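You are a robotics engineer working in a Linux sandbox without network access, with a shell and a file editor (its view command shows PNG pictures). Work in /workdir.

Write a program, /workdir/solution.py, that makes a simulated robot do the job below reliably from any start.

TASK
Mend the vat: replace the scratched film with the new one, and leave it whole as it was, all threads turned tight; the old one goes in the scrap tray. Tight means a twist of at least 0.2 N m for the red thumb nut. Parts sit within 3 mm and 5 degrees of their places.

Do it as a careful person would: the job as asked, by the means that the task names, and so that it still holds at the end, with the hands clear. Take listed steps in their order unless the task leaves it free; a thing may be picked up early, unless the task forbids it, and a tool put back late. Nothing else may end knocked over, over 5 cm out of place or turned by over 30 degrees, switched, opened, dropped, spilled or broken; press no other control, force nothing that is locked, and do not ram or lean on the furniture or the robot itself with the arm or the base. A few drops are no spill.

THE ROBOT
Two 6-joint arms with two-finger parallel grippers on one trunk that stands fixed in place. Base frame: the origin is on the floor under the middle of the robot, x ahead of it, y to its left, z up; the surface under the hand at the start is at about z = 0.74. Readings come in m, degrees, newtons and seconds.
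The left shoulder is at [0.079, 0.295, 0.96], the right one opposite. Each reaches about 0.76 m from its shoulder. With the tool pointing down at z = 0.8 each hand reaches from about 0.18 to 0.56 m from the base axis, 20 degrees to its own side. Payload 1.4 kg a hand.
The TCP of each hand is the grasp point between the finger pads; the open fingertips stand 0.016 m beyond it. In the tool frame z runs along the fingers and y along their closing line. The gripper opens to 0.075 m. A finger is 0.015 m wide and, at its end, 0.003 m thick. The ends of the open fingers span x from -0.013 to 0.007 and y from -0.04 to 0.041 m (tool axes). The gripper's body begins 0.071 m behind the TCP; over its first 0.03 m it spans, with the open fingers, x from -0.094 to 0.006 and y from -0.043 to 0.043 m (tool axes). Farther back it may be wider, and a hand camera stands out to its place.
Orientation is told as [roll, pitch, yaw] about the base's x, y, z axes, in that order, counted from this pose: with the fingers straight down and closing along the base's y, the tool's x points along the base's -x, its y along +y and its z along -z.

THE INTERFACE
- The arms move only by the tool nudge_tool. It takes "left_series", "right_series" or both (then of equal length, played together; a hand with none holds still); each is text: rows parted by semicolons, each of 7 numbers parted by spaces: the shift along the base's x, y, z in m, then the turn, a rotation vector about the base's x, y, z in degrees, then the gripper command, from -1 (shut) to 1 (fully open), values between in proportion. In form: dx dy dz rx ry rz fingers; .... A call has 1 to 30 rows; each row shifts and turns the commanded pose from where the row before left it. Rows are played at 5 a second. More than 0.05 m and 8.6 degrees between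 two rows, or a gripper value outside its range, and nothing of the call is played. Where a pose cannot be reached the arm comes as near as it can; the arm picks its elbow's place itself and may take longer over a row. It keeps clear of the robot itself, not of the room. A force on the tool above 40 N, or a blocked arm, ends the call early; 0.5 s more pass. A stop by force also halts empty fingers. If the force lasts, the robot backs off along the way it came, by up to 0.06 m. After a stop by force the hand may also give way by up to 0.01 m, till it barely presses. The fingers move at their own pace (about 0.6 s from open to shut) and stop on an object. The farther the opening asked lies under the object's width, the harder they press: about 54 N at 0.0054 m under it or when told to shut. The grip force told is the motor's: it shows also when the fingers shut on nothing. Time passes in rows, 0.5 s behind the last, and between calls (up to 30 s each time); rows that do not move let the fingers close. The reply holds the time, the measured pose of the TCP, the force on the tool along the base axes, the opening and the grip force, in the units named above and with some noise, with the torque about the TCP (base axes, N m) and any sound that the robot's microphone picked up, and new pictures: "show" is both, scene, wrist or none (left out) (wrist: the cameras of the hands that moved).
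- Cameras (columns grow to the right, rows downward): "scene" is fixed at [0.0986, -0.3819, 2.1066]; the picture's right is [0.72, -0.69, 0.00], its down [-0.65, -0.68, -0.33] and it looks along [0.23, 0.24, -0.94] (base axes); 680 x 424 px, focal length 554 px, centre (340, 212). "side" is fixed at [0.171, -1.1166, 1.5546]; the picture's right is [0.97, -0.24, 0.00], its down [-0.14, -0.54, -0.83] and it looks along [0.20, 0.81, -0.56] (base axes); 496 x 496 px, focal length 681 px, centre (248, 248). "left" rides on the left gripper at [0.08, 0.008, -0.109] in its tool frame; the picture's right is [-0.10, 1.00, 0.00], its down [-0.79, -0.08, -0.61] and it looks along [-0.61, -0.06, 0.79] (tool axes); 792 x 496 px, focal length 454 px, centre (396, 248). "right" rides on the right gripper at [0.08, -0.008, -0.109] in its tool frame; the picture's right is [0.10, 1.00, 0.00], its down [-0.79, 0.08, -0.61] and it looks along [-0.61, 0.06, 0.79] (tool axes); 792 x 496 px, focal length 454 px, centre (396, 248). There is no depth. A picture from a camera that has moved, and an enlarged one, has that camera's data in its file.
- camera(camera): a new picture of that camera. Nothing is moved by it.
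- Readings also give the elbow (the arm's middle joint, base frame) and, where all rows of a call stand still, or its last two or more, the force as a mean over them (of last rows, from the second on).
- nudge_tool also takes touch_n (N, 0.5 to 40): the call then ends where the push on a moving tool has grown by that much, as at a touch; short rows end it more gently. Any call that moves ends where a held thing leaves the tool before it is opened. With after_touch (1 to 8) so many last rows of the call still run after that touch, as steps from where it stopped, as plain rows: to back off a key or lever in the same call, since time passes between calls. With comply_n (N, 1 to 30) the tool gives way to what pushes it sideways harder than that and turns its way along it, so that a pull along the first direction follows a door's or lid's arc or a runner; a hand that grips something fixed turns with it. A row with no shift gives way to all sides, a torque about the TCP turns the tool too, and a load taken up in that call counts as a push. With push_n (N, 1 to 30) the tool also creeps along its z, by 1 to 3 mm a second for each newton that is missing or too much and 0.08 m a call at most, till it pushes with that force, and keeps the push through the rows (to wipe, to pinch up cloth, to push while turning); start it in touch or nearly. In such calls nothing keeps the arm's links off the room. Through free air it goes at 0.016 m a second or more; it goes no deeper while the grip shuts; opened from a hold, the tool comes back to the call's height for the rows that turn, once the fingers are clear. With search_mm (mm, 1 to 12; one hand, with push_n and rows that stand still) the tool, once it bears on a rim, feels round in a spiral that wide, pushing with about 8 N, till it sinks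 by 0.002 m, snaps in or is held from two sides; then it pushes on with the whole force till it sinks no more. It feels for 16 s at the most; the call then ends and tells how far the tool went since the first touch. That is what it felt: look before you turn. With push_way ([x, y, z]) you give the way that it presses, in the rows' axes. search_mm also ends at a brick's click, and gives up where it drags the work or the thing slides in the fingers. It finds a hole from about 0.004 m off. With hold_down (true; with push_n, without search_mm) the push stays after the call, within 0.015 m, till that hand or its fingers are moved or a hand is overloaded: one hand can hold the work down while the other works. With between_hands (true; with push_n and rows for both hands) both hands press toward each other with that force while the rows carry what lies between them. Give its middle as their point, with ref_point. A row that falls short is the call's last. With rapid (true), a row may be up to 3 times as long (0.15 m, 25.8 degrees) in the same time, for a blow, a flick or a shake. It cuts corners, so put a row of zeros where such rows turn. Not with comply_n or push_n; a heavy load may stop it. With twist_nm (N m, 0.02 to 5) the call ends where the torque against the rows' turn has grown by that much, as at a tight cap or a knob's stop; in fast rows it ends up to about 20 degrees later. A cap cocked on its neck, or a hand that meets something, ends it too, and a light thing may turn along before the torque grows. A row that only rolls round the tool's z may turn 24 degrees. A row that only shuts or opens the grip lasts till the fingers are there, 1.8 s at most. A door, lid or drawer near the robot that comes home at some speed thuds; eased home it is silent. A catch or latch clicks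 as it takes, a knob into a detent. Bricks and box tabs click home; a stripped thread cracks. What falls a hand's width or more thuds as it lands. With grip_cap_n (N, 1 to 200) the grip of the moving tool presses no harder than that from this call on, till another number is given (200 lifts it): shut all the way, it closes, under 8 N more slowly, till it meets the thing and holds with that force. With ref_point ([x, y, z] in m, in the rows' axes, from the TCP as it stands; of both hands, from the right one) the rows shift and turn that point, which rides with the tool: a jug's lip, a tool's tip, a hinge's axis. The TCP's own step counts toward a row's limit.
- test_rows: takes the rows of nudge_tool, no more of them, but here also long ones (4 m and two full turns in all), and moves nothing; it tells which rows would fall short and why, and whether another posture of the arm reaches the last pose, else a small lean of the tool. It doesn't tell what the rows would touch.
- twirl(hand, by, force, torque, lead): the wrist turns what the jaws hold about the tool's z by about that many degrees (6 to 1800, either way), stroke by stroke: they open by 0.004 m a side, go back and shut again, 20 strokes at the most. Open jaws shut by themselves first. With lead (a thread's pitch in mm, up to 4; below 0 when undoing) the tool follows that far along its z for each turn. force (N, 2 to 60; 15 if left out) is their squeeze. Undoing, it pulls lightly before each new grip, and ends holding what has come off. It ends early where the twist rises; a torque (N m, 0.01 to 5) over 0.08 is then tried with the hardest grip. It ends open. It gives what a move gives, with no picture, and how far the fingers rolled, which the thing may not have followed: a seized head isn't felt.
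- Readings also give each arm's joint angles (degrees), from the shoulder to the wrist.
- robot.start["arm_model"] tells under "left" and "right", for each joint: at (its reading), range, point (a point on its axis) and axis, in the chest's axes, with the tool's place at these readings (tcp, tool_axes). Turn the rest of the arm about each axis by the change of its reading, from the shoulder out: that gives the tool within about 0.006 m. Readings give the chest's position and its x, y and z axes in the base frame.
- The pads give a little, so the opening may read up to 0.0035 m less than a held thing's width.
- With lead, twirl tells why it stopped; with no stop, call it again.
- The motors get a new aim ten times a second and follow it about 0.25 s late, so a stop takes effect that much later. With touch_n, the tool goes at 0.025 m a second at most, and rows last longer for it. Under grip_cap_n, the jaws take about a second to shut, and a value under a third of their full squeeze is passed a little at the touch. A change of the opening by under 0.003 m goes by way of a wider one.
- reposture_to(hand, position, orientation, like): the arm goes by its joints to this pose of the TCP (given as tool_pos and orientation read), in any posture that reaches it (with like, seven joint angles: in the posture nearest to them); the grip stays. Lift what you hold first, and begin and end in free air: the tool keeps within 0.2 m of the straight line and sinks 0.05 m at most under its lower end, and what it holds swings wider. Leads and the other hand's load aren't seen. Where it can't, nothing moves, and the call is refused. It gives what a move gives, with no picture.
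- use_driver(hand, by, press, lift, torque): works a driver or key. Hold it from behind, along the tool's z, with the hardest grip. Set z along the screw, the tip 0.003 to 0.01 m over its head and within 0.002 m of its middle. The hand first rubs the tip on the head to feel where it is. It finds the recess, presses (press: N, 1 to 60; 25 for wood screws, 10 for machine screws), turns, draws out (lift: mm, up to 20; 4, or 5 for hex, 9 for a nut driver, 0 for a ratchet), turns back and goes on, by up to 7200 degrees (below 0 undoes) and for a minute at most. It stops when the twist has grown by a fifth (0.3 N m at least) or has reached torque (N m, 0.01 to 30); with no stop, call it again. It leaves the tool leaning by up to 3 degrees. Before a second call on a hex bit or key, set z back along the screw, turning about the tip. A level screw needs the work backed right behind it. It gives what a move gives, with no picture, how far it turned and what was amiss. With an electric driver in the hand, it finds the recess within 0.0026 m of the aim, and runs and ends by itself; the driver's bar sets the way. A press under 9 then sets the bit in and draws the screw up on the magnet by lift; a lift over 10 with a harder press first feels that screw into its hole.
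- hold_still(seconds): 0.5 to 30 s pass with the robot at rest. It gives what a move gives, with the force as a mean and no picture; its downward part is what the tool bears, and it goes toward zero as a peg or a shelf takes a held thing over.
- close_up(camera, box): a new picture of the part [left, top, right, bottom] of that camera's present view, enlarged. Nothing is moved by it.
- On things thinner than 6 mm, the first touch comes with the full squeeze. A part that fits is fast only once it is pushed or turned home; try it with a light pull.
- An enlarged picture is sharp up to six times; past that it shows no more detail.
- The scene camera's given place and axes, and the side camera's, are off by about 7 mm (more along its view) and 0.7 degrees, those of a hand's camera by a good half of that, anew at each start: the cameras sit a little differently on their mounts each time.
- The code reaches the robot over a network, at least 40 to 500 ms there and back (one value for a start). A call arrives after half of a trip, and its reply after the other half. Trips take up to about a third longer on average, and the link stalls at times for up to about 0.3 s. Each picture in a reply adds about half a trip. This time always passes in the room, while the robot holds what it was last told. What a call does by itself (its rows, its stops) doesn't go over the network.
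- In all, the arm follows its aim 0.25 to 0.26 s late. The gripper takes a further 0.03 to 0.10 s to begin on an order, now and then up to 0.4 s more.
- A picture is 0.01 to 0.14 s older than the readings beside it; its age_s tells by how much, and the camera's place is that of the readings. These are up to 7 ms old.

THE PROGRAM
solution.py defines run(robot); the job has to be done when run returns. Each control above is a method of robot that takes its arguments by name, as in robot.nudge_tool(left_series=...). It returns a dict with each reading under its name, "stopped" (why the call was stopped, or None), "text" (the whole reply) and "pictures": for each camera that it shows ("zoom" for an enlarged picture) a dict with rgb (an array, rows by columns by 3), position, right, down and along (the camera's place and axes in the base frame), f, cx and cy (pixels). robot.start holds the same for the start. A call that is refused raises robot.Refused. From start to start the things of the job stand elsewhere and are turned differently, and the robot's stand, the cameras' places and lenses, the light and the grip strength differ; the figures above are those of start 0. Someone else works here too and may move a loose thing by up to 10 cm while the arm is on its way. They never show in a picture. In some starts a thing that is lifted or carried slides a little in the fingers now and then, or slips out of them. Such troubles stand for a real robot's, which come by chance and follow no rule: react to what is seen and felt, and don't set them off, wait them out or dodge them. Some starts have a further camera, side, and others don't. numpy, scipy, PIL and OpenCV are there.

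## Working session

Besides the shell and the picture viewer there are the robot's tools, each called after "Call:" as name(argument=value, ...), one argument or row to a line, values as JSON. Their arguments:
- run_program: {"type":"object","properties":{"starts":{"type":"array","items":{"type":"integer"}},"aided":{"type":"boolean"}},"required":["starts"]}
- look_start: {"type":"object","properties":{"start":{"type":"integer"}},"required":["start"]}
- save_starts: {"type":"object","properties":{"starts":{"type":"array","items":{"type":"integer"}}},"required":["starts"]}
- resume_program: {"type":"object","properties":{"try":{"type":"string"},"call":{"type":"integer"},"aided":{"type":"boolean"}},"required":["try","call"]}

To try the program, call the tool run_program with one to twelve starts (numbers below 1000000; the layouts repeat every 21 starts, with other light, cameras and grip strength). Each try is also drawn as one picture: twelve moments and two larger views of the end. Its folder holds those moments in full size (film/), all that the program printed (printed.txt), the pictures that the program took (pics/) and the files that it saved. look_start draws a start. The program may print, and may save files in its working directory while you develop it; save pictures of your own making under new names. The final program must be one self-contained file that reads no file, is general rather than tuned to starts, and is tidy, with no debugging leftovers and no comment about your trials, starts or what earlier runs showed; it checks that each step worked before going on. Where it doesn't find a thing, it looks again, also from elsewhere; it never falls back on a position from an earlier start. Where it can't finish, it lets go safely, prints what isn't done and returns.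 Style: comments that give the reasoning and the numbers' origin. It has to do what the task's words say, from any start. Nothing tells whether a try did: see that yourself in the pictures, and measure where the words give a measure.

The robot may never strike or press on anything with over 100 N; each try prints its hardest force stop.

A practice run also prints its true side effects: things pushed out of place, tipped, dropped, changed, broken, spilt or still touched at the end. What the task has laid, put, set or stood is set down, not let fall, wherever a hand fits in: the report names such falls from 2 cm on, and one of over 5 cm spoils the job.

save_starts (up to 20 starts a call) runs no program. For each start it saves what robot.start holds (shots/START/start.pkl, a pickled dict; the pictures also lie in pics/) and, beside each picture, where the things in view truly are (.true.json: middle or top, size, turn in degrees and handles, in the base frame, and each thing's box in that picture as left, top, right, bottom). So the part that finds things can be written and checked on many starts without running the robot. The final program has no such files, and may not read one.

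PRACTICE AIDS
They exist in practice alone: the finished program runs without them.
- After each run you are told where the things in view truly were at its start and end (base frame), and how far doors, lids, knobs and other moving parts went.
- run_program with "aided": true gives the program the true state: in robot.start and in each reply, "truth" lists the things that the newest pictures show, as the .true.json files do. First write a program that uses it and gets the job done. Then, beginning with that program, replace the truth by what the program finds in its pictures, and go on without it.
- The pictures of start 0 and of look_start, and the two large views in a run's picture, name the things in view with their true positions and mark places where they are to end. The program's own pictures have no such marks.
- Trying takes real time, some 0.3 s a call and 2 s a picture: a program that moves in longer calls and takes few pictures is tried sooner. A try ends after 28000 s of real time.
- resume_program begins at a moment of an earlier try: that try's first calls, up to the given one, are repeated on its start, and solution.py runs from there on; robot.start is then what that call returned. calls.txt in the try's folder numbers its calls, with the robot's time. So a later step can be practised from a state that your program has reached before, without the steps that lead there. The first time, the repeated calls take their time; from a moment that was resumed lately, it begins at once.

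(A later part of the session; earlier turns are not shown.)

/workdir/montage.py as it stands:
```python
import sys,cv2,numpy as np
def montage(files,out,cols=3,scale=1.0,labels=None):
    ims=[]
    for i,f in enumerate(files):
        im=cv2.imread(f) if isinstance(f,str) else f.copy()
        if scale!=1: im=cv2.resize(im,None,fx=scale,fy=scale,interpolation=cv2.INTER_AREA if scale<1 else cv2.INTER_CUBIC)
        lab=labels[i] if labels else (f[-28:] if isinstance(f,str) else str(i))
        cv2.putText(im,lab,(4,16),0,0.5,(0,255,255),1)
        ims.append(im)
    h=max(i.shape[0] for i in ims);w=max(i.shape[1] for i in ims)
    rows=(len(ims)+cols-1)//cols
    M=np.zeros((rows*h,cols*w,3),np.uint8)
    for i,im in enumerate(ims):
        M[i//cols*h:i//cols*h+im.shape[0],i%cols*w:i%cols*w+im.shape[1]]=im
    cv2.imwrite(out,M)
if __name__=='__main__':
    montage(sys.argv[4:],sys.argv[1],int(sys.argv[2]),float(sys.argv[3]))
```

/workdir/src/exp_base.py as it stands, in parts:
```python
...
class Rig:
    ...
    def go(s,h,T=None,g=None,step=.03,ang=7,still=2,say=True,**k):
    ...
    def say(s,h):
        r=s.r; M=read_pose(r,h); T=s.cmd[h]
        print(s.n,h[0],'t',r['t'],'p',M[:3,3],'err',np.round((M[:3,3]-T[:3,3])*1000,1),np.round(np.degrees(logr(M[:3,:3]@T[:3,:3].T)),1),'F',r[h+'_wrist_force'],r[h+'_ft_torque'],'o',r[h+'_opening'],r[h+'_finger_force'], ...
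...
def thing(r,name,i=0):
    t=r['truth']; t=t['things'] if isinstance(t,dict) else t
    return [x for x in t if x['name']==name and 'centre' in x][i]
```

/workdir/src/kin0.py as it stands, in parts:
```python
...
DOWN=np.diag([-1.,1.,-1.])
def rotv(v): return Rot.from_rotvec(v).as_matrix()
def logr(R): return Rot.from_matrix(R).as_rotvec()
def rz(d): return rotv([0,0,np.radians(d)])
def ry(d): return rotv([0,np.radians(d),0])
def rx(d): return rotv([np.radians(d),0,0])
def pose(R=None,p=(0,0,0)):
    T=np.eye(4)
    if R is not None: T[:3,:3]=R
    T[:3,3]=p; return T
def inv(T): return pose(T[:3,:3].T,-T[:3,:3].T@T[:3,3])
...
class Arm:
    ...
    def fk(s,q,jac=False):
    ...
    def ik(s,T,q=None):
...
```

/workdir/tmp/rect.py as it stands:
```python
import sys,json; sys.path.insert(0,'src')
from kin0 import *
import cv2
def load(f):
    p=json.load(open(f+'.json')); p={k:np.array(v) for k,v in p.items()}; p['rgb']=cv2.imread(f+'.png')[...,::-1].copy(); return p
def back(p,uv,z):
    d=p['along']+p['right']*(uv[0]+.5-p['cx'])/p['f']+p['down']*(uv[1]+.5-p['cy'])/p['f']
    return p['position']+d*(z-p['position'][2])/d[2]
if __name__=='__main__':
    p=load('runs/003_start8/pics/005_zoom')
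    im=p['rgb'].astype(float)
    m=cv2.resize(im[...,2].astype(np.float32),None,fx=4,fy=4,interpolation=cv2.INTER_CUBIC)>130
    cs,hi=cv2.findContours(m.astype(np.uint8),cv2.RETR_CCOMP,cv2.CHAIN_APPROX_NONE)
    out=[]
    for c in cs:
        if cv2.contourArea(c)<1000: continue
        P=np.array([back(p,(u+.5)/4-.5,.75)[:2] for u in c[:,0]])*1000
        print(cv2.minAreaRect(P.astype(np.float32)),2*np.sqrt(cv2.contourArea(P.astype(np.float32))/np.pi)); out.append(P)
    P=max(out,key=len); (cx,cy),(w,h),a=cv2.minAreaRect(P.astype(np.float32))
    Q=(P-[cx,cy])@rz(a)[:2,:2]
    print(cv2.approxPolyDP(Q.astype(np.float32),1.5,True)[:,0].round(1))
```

View /workdir/tmp/m1.jpg

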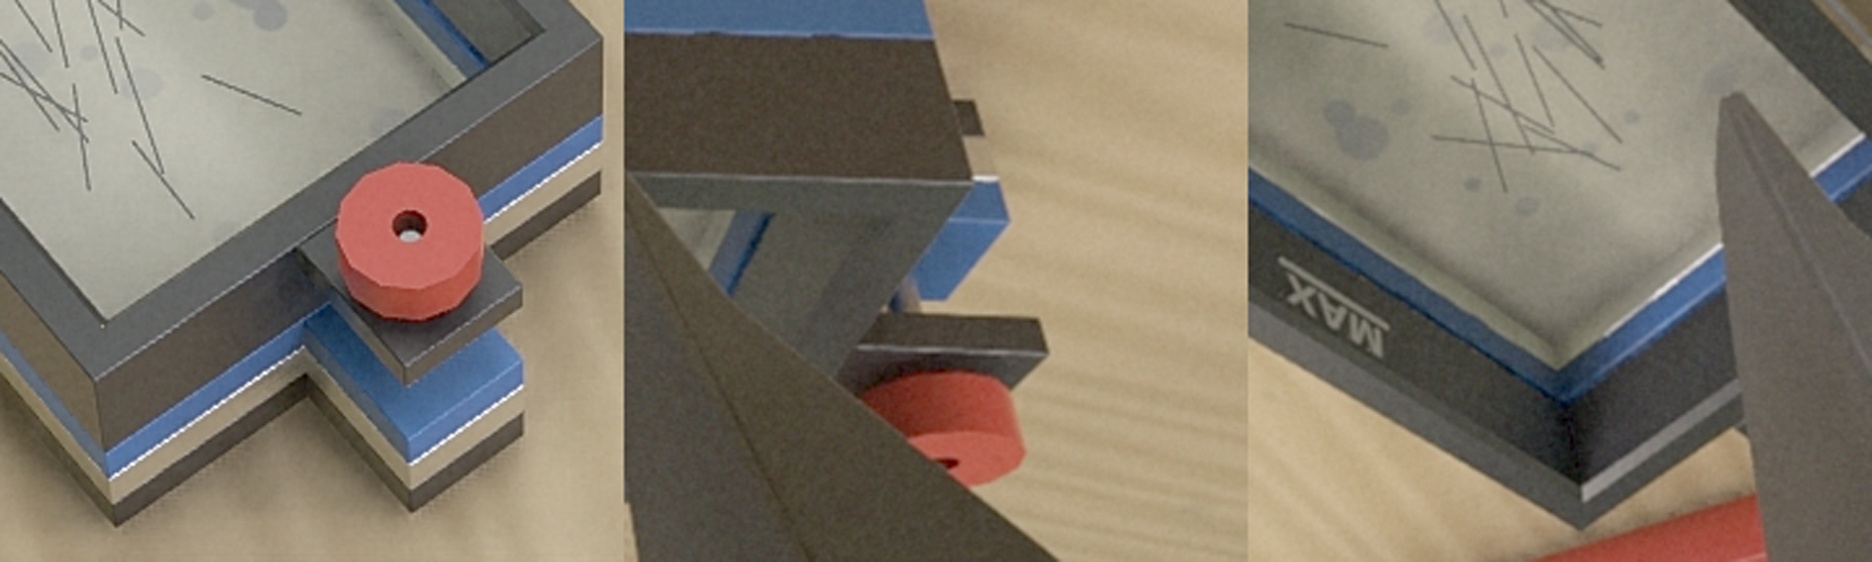

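```bash
cd /workdir; cat > src/vis0.py <<'E'
import cv2
A_,B_,BAR,TABW,TABX,STUDX=.085,.06,.012,.014,.118,.102
class View:
    def __init__(s,p,mask=None):
        s.rgb=p['rgb']; s.f=float(p['f']); s.c=np.array([p['cx'],p['cy']],float)-.5
        s.T=pose(Rot.from_matrix(np.c_[p['right'],p['down'],p['along']]).as_matrix(),p['position'])
        s.h,s.w=s.rgb.shape[:2]
        s.img=cv2.GaussianBlur(np.log(s.rgb.astype(np.float32)+20),(0,0),.7)
        s.lin=cv2.GaussianBlur(s.rgb.astype(np.float32),(0,0),.7)
        s.free=np.ones((s.h,s.w),bool) if mask is None else ~mask
    def px(s,P): return P[...,:2]/np.maximum(P[...,2:],1e-3)*s.f+s.c
    def sample(s,img,uv):
        uv=uv.astype(np.float32); sh=uv.shape[:-1]; uv=uv.reshape(sh[0],-1,2)
        return cv2.remap(img,uv[...,0],uv[...,1],cv2.INTER_LINEAR,borderMode=cv2.BORDER_REPLICATE).reshape(*sh,-1)
    def sees(s,uv,m=3):
        i=np.round(uv).astype(int); ok=(i[...,0]>=m)&(i[...,0]<s.w-m)&(i[...,1]>=m)&(i[...,1]<s.h-m)
        return ok&s.free[np.clip(i[...,1],0,s.h-1),np.clip(i[...,0],0,s.w-1)]
def line_pts(a,b,step=.003):
    a=np.array(a,float);b=np.array(b,float);L=np.linalg.norm(b-a);n=max(1,int(L/step))
    t=(np.arange(n)+.5)/n
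    return np.c_[a+t[:,None]*(b-a),np.tile((b-a)/L,(n,1))]
def loop_pts(xy,z): return np.vstack([line_pts([*xy[i-1],z],[*xy[i],z]) for i in range(len(xy))])
def circ_pts(x,y,z,r,n=16):
    a=np.arange(n)*2*np.pi/n
    return np.c_[x+r*np.cos(a),y+r*np.sin(a),np.full(n,z),-np.sin(a),np.cos(a),np.zeros(n)]
def rect(a,b): return [(a,b),(-a,b),(-a,-b),(a,-b)]
OUT=[(A_,B_),(-A_,B_),(-A_,TABW),(-TABX,TABW),(-TABX,-TABW),(-A_,-TABW),(-A_,-B_),(A_,-B_),(A_,-TABW),(TABX,-TABW),(TABX,TABW),(A_,TABW)]
def frame_boxes(z0,z1,zt):
    return [[-A_,B_-BAR,z0,A_,B_,z1],[-A_,-B_,z0,A_,BAR-B_,z1],[A_-BAR,-B_,z0,A_,B_,z1],[-A_,-B_,z0,BAR-A_,B_,z1],[A_-.001,-TABW,zt,TABX,TABW,z1],[-TABX,-TABW,zt,.001-A_,TABW,z1]]
def hidden(P,eye,boxes,grow=-.0003):
    if len(boxes)==0: return np.zeros(len(P),bool)
    B=np.array(boxes); d=eye-P; d=np.where(np.abs(d)<1e-9,1e-9,d)
    t0=(B[None,:,:3]-grow-P[:,None])/d[:,None]; t1=(B[None,:,3:]+grow-P[:,None])/d[:,None]
    lo=np.minimum(t0,t1).max(2);hi=np.maximum(t0,t1).min(2)
    return ((hi>np.maximum(lo,0))&(lo<1)).any(1)
def step_pose(X,d):
    return X@pose(rotv(d[3:]),d[:3])
def project_edges(v,X,E):
    P=E[:,:3]@X[:3,:3].T+X[:3,3]; uv=v.px(P)
    t=v.px(P+1e-4*E[:,3:6]@X[:3,:3].T)-uv; t/=np.linalg.norm(t,axis=1)[:,None]+1e-12
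    return P,uv,t,np.c_[-t[:,1],t[:,0]]
def candidates(v,uv,t,n,R):
    s=np.arange(-R-2,R+2.1,.5)
    pts=uv[:,None,None]+s[None,:,None,None]*n[:,None,None]+np.array([-2,-1,0,1,2.])[None,None,:,None]*t[:,None,None]
    prof=v.sample(v.lin,pts).mean(2)
    d=prof[:,2:]-prof[:,:-2]; g=np.linalg.norm(d,axis=2); rel=np.linalg.norm(d/(prof[:,1:-1]+25),axis=2)
    a,b,c=g[:,:-2],g[:,1:-1],g[:,2:]
    peak=(b>a)&(b>=c)&v.sees(pts[:,2:-2,2],1)
    off=s[2:-2]+.25*(a-c)/np.minimum(a-2*b+c,-1e-6)*peak
    st=np.where(peak,np.clip((rel[:,1:-1]-.03)/.12,0,1),0)
    return off,st
def fit(v,X0,E,boxes,radii=(12,6,3,2),sig=(.02,.1),ret=False):
    X=X0.copy(); W0=np.diag(1/np.repeat(sig,3)**2)
    for R in radii:
        P,uv,t,n=project_edges(v,X,E)
        ok=v.sees(uv)&(P[:,2]>.02)&~hidden(E[:,:3],inv(X)[:3,3],boxes)
        e=E[ok];uv=uv[ok];n=n[ok]
        off,st=candidates(v,uv,t[ok],n,R)
        for it in range(6):
            sg=max(R/2*.85**it,.6)
            P=e[:,:3]@X[:3,:3].T+X[:3,3]; cur=((v.px(P)-uv)*n).sum(1)
            d=off-cur[:,None]; w=st*np.exp(-.5*(d/sg)**2); k=w.argmax(1); i=np.arange(len(k)); r=d[i,k]; w=w[i,k]
            g=np.c_[n,-(n*P[:,:2]).sum(1)/P[:,2]]*(v.f/P[:,2:]); g=g@X[:3,:3]
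            Jm=np.c_[g,np.cross(e[:,:3],g)]
            D=inv(X)@X0; pr=np.r_[D[:3,3],logr(D[:3,:3])]
            H=Jm.T@(Jm*w[:,None])/(2*sg)**2
            X=step_pose(X,np.linalg.solve(H+W0,Jm.T@(w*r)/(2*sg)**2+W0@pr))
    if ret: return X,w.mean(),np.linalg.inv(H+W0),e,r,w,g
    return X,w.mean(),np.linalg.inv(H+W0)
def shifts(v,X,E,boxes,R,top=4):
    "coarse search: turn the camera"
    gx=cv2.Sobel(v.img,-1,1,0)/8;gy=cv2.Sobel(v.img,-1,0,1)/8
    K=4; maps=[]
    for k in range(8):
        a=k*np.pi/8; along=np.linalg.norm(gx*np.cos(a)+gy*np.sin(a),axis=2); across=np.linalg.norm(-gx*np.sin(a)+gy*np.cos(a),axis=2)
        m=(np.clip((along-1.5*across-.02)/.1,0,1)*v.free).astype(np.float32)
        m=cv2.GaussianBlur(cv2.dilate(m,np.ones((5,5))),(0,0),2)
        m[~v.free]=.3
        maps.append(np.pad(m[::K,::K],R//K+1,constant_values=.3))
    res=[];r=R//K
    for roll in (-4,-2,0,2,4):
        for sc in (.96,1,1.04):
            Y=pose(rz(roll))@X; Y[:3,3]*=sc
            P,uv,t,n=project_edges(v,Y,E)
            ok=(uv[:,0]>0)&(uv[:,0]<v.w-K)&(uv[:,1]>0)&(uv[:,1]<v.h-K)&~hidden(E[:,:3],inv(Y)[:3,3],boxes)
            b=np.round(np.arctan2(n[ok,1],n[ok,0])/(np.pi/8)).astype(int)%8; ij=np.round(uv[ok]/K).astype(int)+1
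            acc=np.zeros((2*r+1,2*r+1),np.float32)
            for k,(i,j) in zip(b,ij): acc+=maps[k][j:j+2*r+1,i:i+2*r+1]
            j,i=np.unravel_index(acc.argmax(),acc.shape)
            c=uv[ok].mean(0); a=np.r_[(c-v.c)/v.f,1]; bb=np.r_[(c+[(i-r)*K,(j-r)*K]-v.c)/v.f,1]
            res.append((acc.max()/ok.sum(),pose(rotv(np.cross(a,bb)/np.linalg.norm(a)/np.linalg.norm(bb)))@Y))
    res.sort(key=lambda x:-x[0]); return [x[1] for x in res[:top]]
def draw(v,X,E,boxes,im=None,col=(0,255,0),K=2):
    if im is None: im=cv2.resize((255*(v.rgb[...,::-1]/255.)**.7).astype('uint8'),None,fx=K,fy=K,interpolation=cv2.INTER_CUBIC)
    P,uv,t,n=project_edges(v,X,E); ok=v.sees(uv)&~hidden(E[:,:3],inv(X)[:3,3],boxes)
    for u in uv[ok]: cv2.circle(im,tuple(np.round(((u+.5)*K-.5)*8).astype(int)),8,col,-1,cv2.LINE_AA,3)
    return im
def vat_model():
    G=[loop_pts(OUT,z) for z in (0,.01,.02,.03,.058)]+[loop_pts(rect(A_-BAR,B_-BAR),z) for z in (.02,.03,.055)]+[loop_pts(rect(A_-BAR+.003,B_-BAR+.003),.058)]
    G.append(np.vstack([line_pts([*p,0],[*p,.058]) for p in rect(A_,B_)]))
    G.append(np.vstack([line_pts([*p,a],[*p,b]) for p in rect(TABX,TABW) for a,b in ((0,.03),(.05,.058))]))
    L=loop_pts(OUT,.05); G.append(L[np.abs(L[:,0])>A_+.001])
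    G.append(np.vstack([circ_pts(x,0,.073,.003,10) for x in (-STUDX,STUDX)]))
    G.append(np.vstack([circ_pts(x,0,.073,.0133,24) for x in (-STUDX,STUDX)]))
    B=frame_boxes(0,.055,.05)+frame_boxes(0,.03,0)[4:]+frame_boxes(0,.058,.05)[4:]+[[x-.011,-.011,.058,x+.011,.011,.073] for x in (-STUDX,STUDX)]
    return np.vstack([np.c_[g,np.full(len(g),i)] for i,g in enumerate(G)]),B
def film_model():
    G=[loop_pts(OUT,.01),loop_pts(rect(A_-BAR,B_-BAR),.01),np.vstack([circ_pts(x,0,.01,.004) for x in (-STUDX,STUDX)])]
    return np.vstack([np.c_[g,np.full(len(g),i)] for i,g in enumerate(G)]),frame_boxes(0,.01,0)
E
cat > tmp/a.py <<'E'
import sys,glob; sys.path[:0]=['src','tmp']
from rect import *
exec(open('src/vis0.py').read())
from montage import montage
np.set_printoptions(precision=2,suppress=True,linewidth=170)
mask=np.zeros((496,792),np.uint8)
cv2.fillPoly(mask,[np.array([(270,203),(284,235),(282,484),(398,484),(398,430),(540,418),(508,200),(516,182),(560,240),(705,355),(772,445),(750,496),(110,496),(54,432),(100,370),(240,250)])],1)
mask=cv2.dilate(mask,np.ones((9,9)))>0
D='runs/004_start8/pics/'
ims=[]
fs=[f[:-4] for f in sorted(glob.glob(D+'*left.png'))]
for f in fs:
    k=int(f.split('/')[-1][:3])
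    if k in (6,7): continue
    v=View(load(f),mask)
    for name,(E,B),O in (('vat',vat_model(),pose(rz(-74.4),[.4905,.1007,.74])),('film',film_model(),pose(rz(-83),[.294,.333,.74]))):
        if (name=='film')!=(k>=155) and k!=3: continue
        X0=inv(v.T)@O; t0=time.time()
        X,sc,C=max((fit(v,Y,E,B,(8,4,3,2)) for Y in shifts(v,X0,E,B,72)),key=lambda r:r[1])
        Tc=O@inv(X)
        tcp=np.array([.0,.0,.1355,1])
        print(k,name,'%.2f'%sc,'dcam',(Tc[:3,3]-v.T[:3,3])*1000,'dtcp',(Tc@tcp-v.T@tcp)[:3]*1000,'rot',np.degrees(logr(Tc[:3,:3]@v.T[:3,:3].T)),'sd',np.sqrt(np.diag(C))*[1e3,1e3,1e3,57,57,57])
        if k in (3,4,134,145,159,162): ims.append(draw(v,X,E,B))
montage(ims,'tmp/m1.jpg',2,.6)
E
PYTHONPATH=. python3 tmp/a.py
```

```text
Traceback (most recent call last):
  File "/workdir/tmp/a.py", line 2, in <module>
    from rect import *
  File "/workdir/tmp/rect.py", line 3, in <module>
    import cv2
ModuleNotFoundError: No module named 'cv2'
```

View /workdir/tmp/m1.jpg

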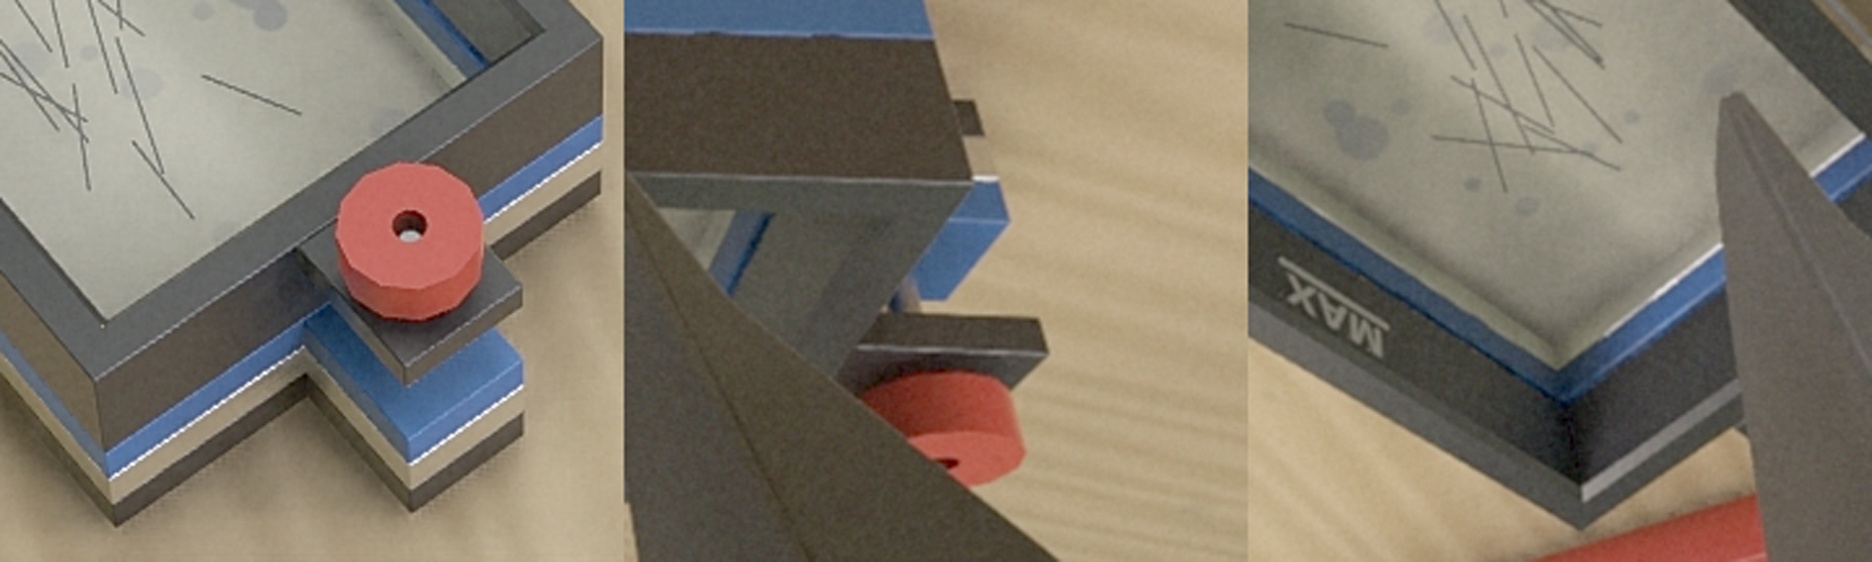

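```bash
cd /workdir; sed -i "s/\['src','tmp'\]/['src','tmp','.']/" tmp/a.py; time python3 tmp/a.py
```

```text
0 vat 0.57 dcam [-5.95 -3.43 -5.1 ] dtcp [ 0.85 -3.43  0.25] rot [-2.72 -3.41  3.46] sd [0.19 0.19 0.28 0.11 0.11 0.07]
3 vat 0.57 dcam [-7.9  -2.99 -3.97] dtcp [ 0.4  -0.29  2.75] rot [-1.33 -4.37  3.4 ] sd [0.38 0.23 0.38 0.14 0.12 0.09]
3 film 0.87 dcam [-8.02  0.42 -7.54] dtcp [ 0.83  1.04 -0.2 ] rot [-1.98 -4.69  2.77] sd [0.2  0.17 0.49 0.47 0.45 0.17]
4 vat 0.54 dcam [-6.21 -2.59 -4.89] dtcp [-1.62 -3.43 -1.35] rot [-3.23 -2.97  3.46] sd [0.06 0.07 0.09 0.06 0.1  0.06]
14 vat 0.54 dcam [-6.23 -2.75 -5.04] dtcp [-1.77 -3.64 -1.66] rot [-3.2  -2.9   3.46] sd [0.06 0.07 0.09 0.05 0.1  0.06]
16 vat 0.53 dcam [-7.02 -3.99 -4.71] dtcp [-2.57 -5.15 -1.34] rot [-3.25 -2.88  3.29] sd [0.06 0.07 0.09 0.06 0.1  0.06]
19 vat 0.55 dcam [-6.27 -2.5  -4.96] dtcp [-1.75 -3.37 -1.47] rot [-3.24 -2.94  3.47] sd [0.06 0.07 0.09 0.06 0.1  0.06]
21 vat 0.54 dcam [-6.98 -4.17 -5.01] dtcp [-2.58 -5.32 -1.74] rot [-3.22 -2.85  3.31] sd [0.06 0.07 0.09 0.05 0.1  0.06]
24 vat 0.52 dcam [-6.93 -4.08 -4.71] dtcp [-2.48 -5.15 -1.28] rot [-3.23 -2.88  3.28] sd [0.06 0.07 0.09 0.06 0.1  0.06]
26 vat 0.53 dcam [-7.1  -3.93 -4.87] dtcp [-2.7  -5.11 -1.63] rot [-3.21 -2.85  3.32] sd [0.06 0.07 0.09 0.05 0.1  0.06]
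29 vat 0.52 dcam [-6.66 -3.96 -5.06] dtcp [-2.25 -4.97 -1.73] rot [-3.18 -2.89  3.33] sd [0.06 0.07 0.09 0.06 0.1  0.06]
31 vat 0.53 dcam [-6.   -2.75 -4.82] dtcp [-1.58 -3.55 -1.38] rot [-3.25 -2.85  3.5 ] sd [0.06 0.07 0.09 0.06 0.1  0.06]
34 vat 0.53 dcam [-6.64 -2.7  -5.09] dtcp [-2.22 -3.57 -1.83] rot [-3.15 -2.85  3.51] sd [0.06 0.07 0.09 0.05 0.1  0.06]
36 vat 0.55 dcam [-7.11 -4.06 -4.98] dtcp [-2.6  -5.1  -1.54] rot [-3.18 -2.93  3.29] sd [0.06 0.07 0.09 0.06 0.1  0.06]
39 vat 0.54 dcam [-6.12 -2.88 -4.86] dtcp [-1.69 -3.54 -1.44] rot [-3.19 -2.93  3.57] sd [0.06 0.07 0.09 0.06 0.1  0.06]
41 vat 0.54 dcam [-7.07 -4.13 -4.8 ] dtcp [-2.59 -5.12 -1.41] rot [-3.12 -2.87  3.28] sd [0.06 0.07 0.09 0.05 0.1  0.06]
131 vat 0.35 dcam [-8.61 -4.93 -4.17] dtcp [-2.48 -5.33  0.13] rot [-2.3  -1.92  3.1 ] sd [0.08 0.09 0.15 0.1  0.08 0.05]
134 vat 0.50 dcam [-15.85  -1.1   -7.54] dtcp [-4.55 -4.93 -2.33] rot [-2.72 -3.59  3.25] sd [0.08 0.07 0.11 0.09 0.05 0.03]
138 vat 0.48 dcam [-15.01   6.46  -3.7 ] dtcp [-4.16 -2.02 -2.41] rot [-3.08 -3.38  3.65] sd [0.08 0.07 0.12 0.07 0.08 0.03]
142 vat 0.55 dcam [-3.99  0.73 -0.22] dtcp [-1.95 -2.19 -1.15] rot [-3.1  -3.31  3.58] sd [0.08 0.07 0.12 0.07 0.09 0.04]
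145 vat 0.51 dcam [-5.3  -5.95  0.06] dtcp [-3.28 -6.46  3.1 ] rot [-4.64 -2.51  2.66] sd [0.06 0.09 0.07 0.05 0.07 0.08]
148 vat 0.66 dcam [-6.31 -8.    2.42] dtcp [-6.17 -7.01  4.05] rot [-5.91 -2.06  1.74] sd [0.08 0.15 0.06 0.05 0.05 0.11]
152 vat 0.61 dcam [-7.1  -6.42 -3.58] dtcp [-3.13 -7.   -0.48] rot [-3.16 -2.66  3.54] sd [0.29 0.29 0.22 0.07 0.32 0.37]
155 film 0.78 dcam [-7.78 -1.04 -8.06] dtcp [ 1.35  2.39 -0.08] rot [-0.72 -5.23  3.07] sd [0.11 0.1  0.15 0.17 0.18 0.09]
159 film 0.70 dcam [-5.82  0.69 -7.37] dtcp [ 2.64  3.56 -0.04] rot [-0.97 -4.83  3.  ] sd [0.09 0.06 0.08 0.09 0.11 0.06]
162 film 0.65 dcam [-12.88   4.39   0.39] dtcp [0.89 3.52 2.27] rot [-0.73 -5.07  3.  ] sd [0.1  0.05 0.13 0.17 0.08 0.04]
real	0m13.400s
user	0m13.231s
sys	0m0.511s
```

View /workdir/tmp/m1.jpg

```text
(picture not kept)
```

```bash
cd /workdir; cat >> tmp/a.py <<'E'
E
sed -i "s/^ims=\[\]/ims=[];OBS=[]/; s/^        tcp=np.array/        OBS.append((k,name,v.T,X,C,O,sc)); tcp=np.array/; s/^montage.*/pickle.dump(OBS,open('tmp\/obs.pkl','wb'))/" tmp/a.py; python3 tmp/a.py >/dev/null
cat > tmp/b.py <<'E'
import sys,glob; sys.path[:0]=['src','tmp','.']
from rect import *
exec(open('src/vis0.py').read())
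from scipy.optimize import least_squares
np.set_printoptions(precision=2,suppress=True,linewidth=170)
for h in ('left','right'):
    M=[]
    for i in range(40):
        s=pickle.load(open(f'shots/{i}/start.pkl','rb')); p=s['pictures'][h]
        T=pose(Rot.from_matrix(np.c_[p['right'],p['down'],p['along']]).as_matrix(),p['position'])
        M.append(inv(Arm(s,h).T0)@T)
    with np.printoptions(precision=5): print(h,np.mean(M,0)[:3],np.std(M,0)[:3])
    if h=='left': MNT=np.mean(M,0); MNT[:3,:3]=Rot.from_matrix(MNT[:3,:3]).as_matrix()
s=pickle.load(open('shots/8/start.pkl','rb')); L=Arm(s,'left')
OBS=[o for o in pickle.load(open('tmp/obs.pkl','rb')) if o[-1]>.45]
Q=[L.ik(o[2]@inv(MNT))[0] for o in OBS]
def grav(q):
    T,Jm=L.fk(q,True); c=T@[-.0445,0,-.13,1]
    lever=Jm[2]+np.cross(Jm[3:].T,c[:3]-T[:3,3])[:,2]
    return lever
G=[grav(q) for q in Q]
def res(x,raw=False):
    out=[]
    for o,q,g in zip(OBS,Q,G):
        T=L.fk(q+x[:6]+x[18:24]*g)@step_pose(MNT,x[6:12]); d=x[12:15] if o[1]=='vat' else x[15:18]
        O=step_pose(o[5],np.array([d[0],d[1],0,0,0,d[2]])); D=T@o[3]
        out.append(np.r_[(D[:3,3]-O[:3,3])*1000,np.degrees(logr(D[:3,:3]@O[:3,:3].T))])
    out=np.array(out)
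    if raw: return out
    return np.r_[(out/[.5,.5,.5,.15,.15,.15]).ravel(),x[:6]/.05,x[6:9]/.004,x[9:12]/.007,x[12:18]/[.0005,.0005,.005,.0005,.0005,.005],x[18:]/GS]
for GS in (1e-5,.1):
    r=least_squares(res,np.zeros(24),x_scale=.01); x=r.x
    print(r.cost,'q',np.degrees(x[:6]),'cam',x[6:9]*1000,np.degrees(x[9:12]),'obj',x[12:18]*1000,'g',np.degrees(x[18:]))
for o,e in zip(OBS,res(x,True)): print(o[0],o[1],e)
E
python3 tmp/b.py
```

```text
left [[-0.09714 -0.78701 -0.60924  0.08005]
 [ 0.99527 -0.07691 -0.05933  0.00792]
 [-0.00016 -0.61212  0.79076 -0.10912]] [[0.00094 0.00048 0.00061 0.00046]
 [0.00009 0.00086 0.00092 0.00049]
 [0.00085 0.00061 0.00047 0.0002 ]]
right [[ 0.09781 -0.78695 -0.60922  0.08009]
 [ 0.9952   0.07725  0.06001 -0.0078 ]
 [-0.00016 -0.61217  0.79073 -0.10892]] [[0.00096 0.00045 0.00058 0.00018]
 [0.00009 0.00089 0.0009  0.00018]
 [0.00084 0.00057 0.00044 0.00014]]
876.1569488037628 q [-0.34 -0.26  1.55 -4.88 -1.6   3.22] cam [ 2.21  0.02 -5.23] [-0.44 -0.02 -0.16] obj [ 5.37  9.25  4.09  4.37  4.21 10.23] g [ 0. -0. -0.  0. -0. -0.]
463.6640191225585 q [-0.16 -5.41  4.17 -4.84 -1.25  3.12] cam [ 2.84 -1.74 -0.41] [-0.08 -0.19 -0.3 ] obj [ 2.58  5.89 -0.91  3.91  2.17  6.02] g [ -0.    -8.08   4.04  -1.   -30.45  -0.  ]
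0 vat [-0.52 -0.14  0.13 -0.05 -0.71 -0.01]
3 vat [-0.22 -2.96 -2.08 -0.34 -0.62 -0.01]
3 film [ 1.68  0.78 -2.26  0.27 -0.27  0.24]
4 vat [-0.36 -1.09 -0.11  0.21  0.29 -0.06]
14 vat [-0.04 -0.86  0.11  0.22  0.22 -0.04]
16 vat [ 0.65  0.77 -0.    0.22  0.2   0.12]
19 vat [-0.21 -1.14  0.05  0.22  0.26 -0.06]
21 vat [0.78 0.91 0.24 0.22 0.19 0.12]
24 vat [ 0.59  0.67 -0.07  0.19  0.23  0.11]
26 vat [0.82 0.73 0.13 0.22 0.18 0.11]
29 vat [0.39 0.41 0.22 0.16 0.21 0.09]
31 vat [-0.21 -0.94  0.11  0.23  0.19 -0.1 ]
34 vat [ 0.42 -0.93  0.29  0.21  0.17 -0.07]
36 vat [0.62 0.54 0.05 0.15 0.25 0.12]
39 vat [-0.17 -1.16 -0.01  0.18  0.24 -0.16]
41 vat [ 0.7   0.54 -0.12  0.11  0.21  0.14]
134 vat [ 1.64  1.81 -0.36 -0.06  1.21  0.14]
138 vat [ 2.22  0.04  1.56  0.57  1.04 -0.23]
142 vat [ 0.66 -2.87  1.36  0.39  0.47 -0.13]
145 vat [-0.49  1.13 -0.02 -0.1  -0.27  0.07]
148 vat [-0.23  1.8   1.68 -0.41 -0.37 -0.02]
152 vat [-0.68  1.83  1.25 -0.25  0.04 -0.15]
155 film [ 0.39 -1.54 -1.45 -0.31  0.07 -0.11]
159 film [-1.22 -2.22  0.28 -0.08 -0.16 -0.03]
162 film [ 1.79 -0.64 -0.11  0.01  0.23 -0.  ]
```

```bash
cd /workdir; cat > tmp/e.py <<'E'
def run(robot):
    g=Rig(robot); v=thing(robot.start,'vat wall'); c=np.array(v['centre']); yaw=v['yaw']
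    rng=np.random.default_rng(1)
    g.go('right',pose(DOWN,[.27,-.4,.96]))
    for h in ('left',):
        arm=Arm(robot.start,h); n=0
        while n<26:
            R=rz(rng.uniform(-125,55))@ry(rng.uniform(-25,15))@rx(rng.uniform(-20,20))@DOWN
            look=R@np.array([-.5,0,.87]); cam=c+rng.normal(0,.015,3)-look*rng.uniform(.2,.28)
            T=pose(R,cam-R@[.08,0,-.109])
            q,e=arm.ik(T)
            if T[2,3]<.86 or e>1e-4 or (q-arm.rng[:,0]).min()<.1 or (arm.rng[:,1]-q).min()<.1: continue
            n+=1
            B=pose(R,[.35,.15,.89]); g.go(h,B,say=False,still=0)
            g.go(h,T,show='wrist',say=False); g.say(h)
E
cat src/kin0.py src/exp_base.py tmp/e.py > solution.py
```

```text
(no output)
```

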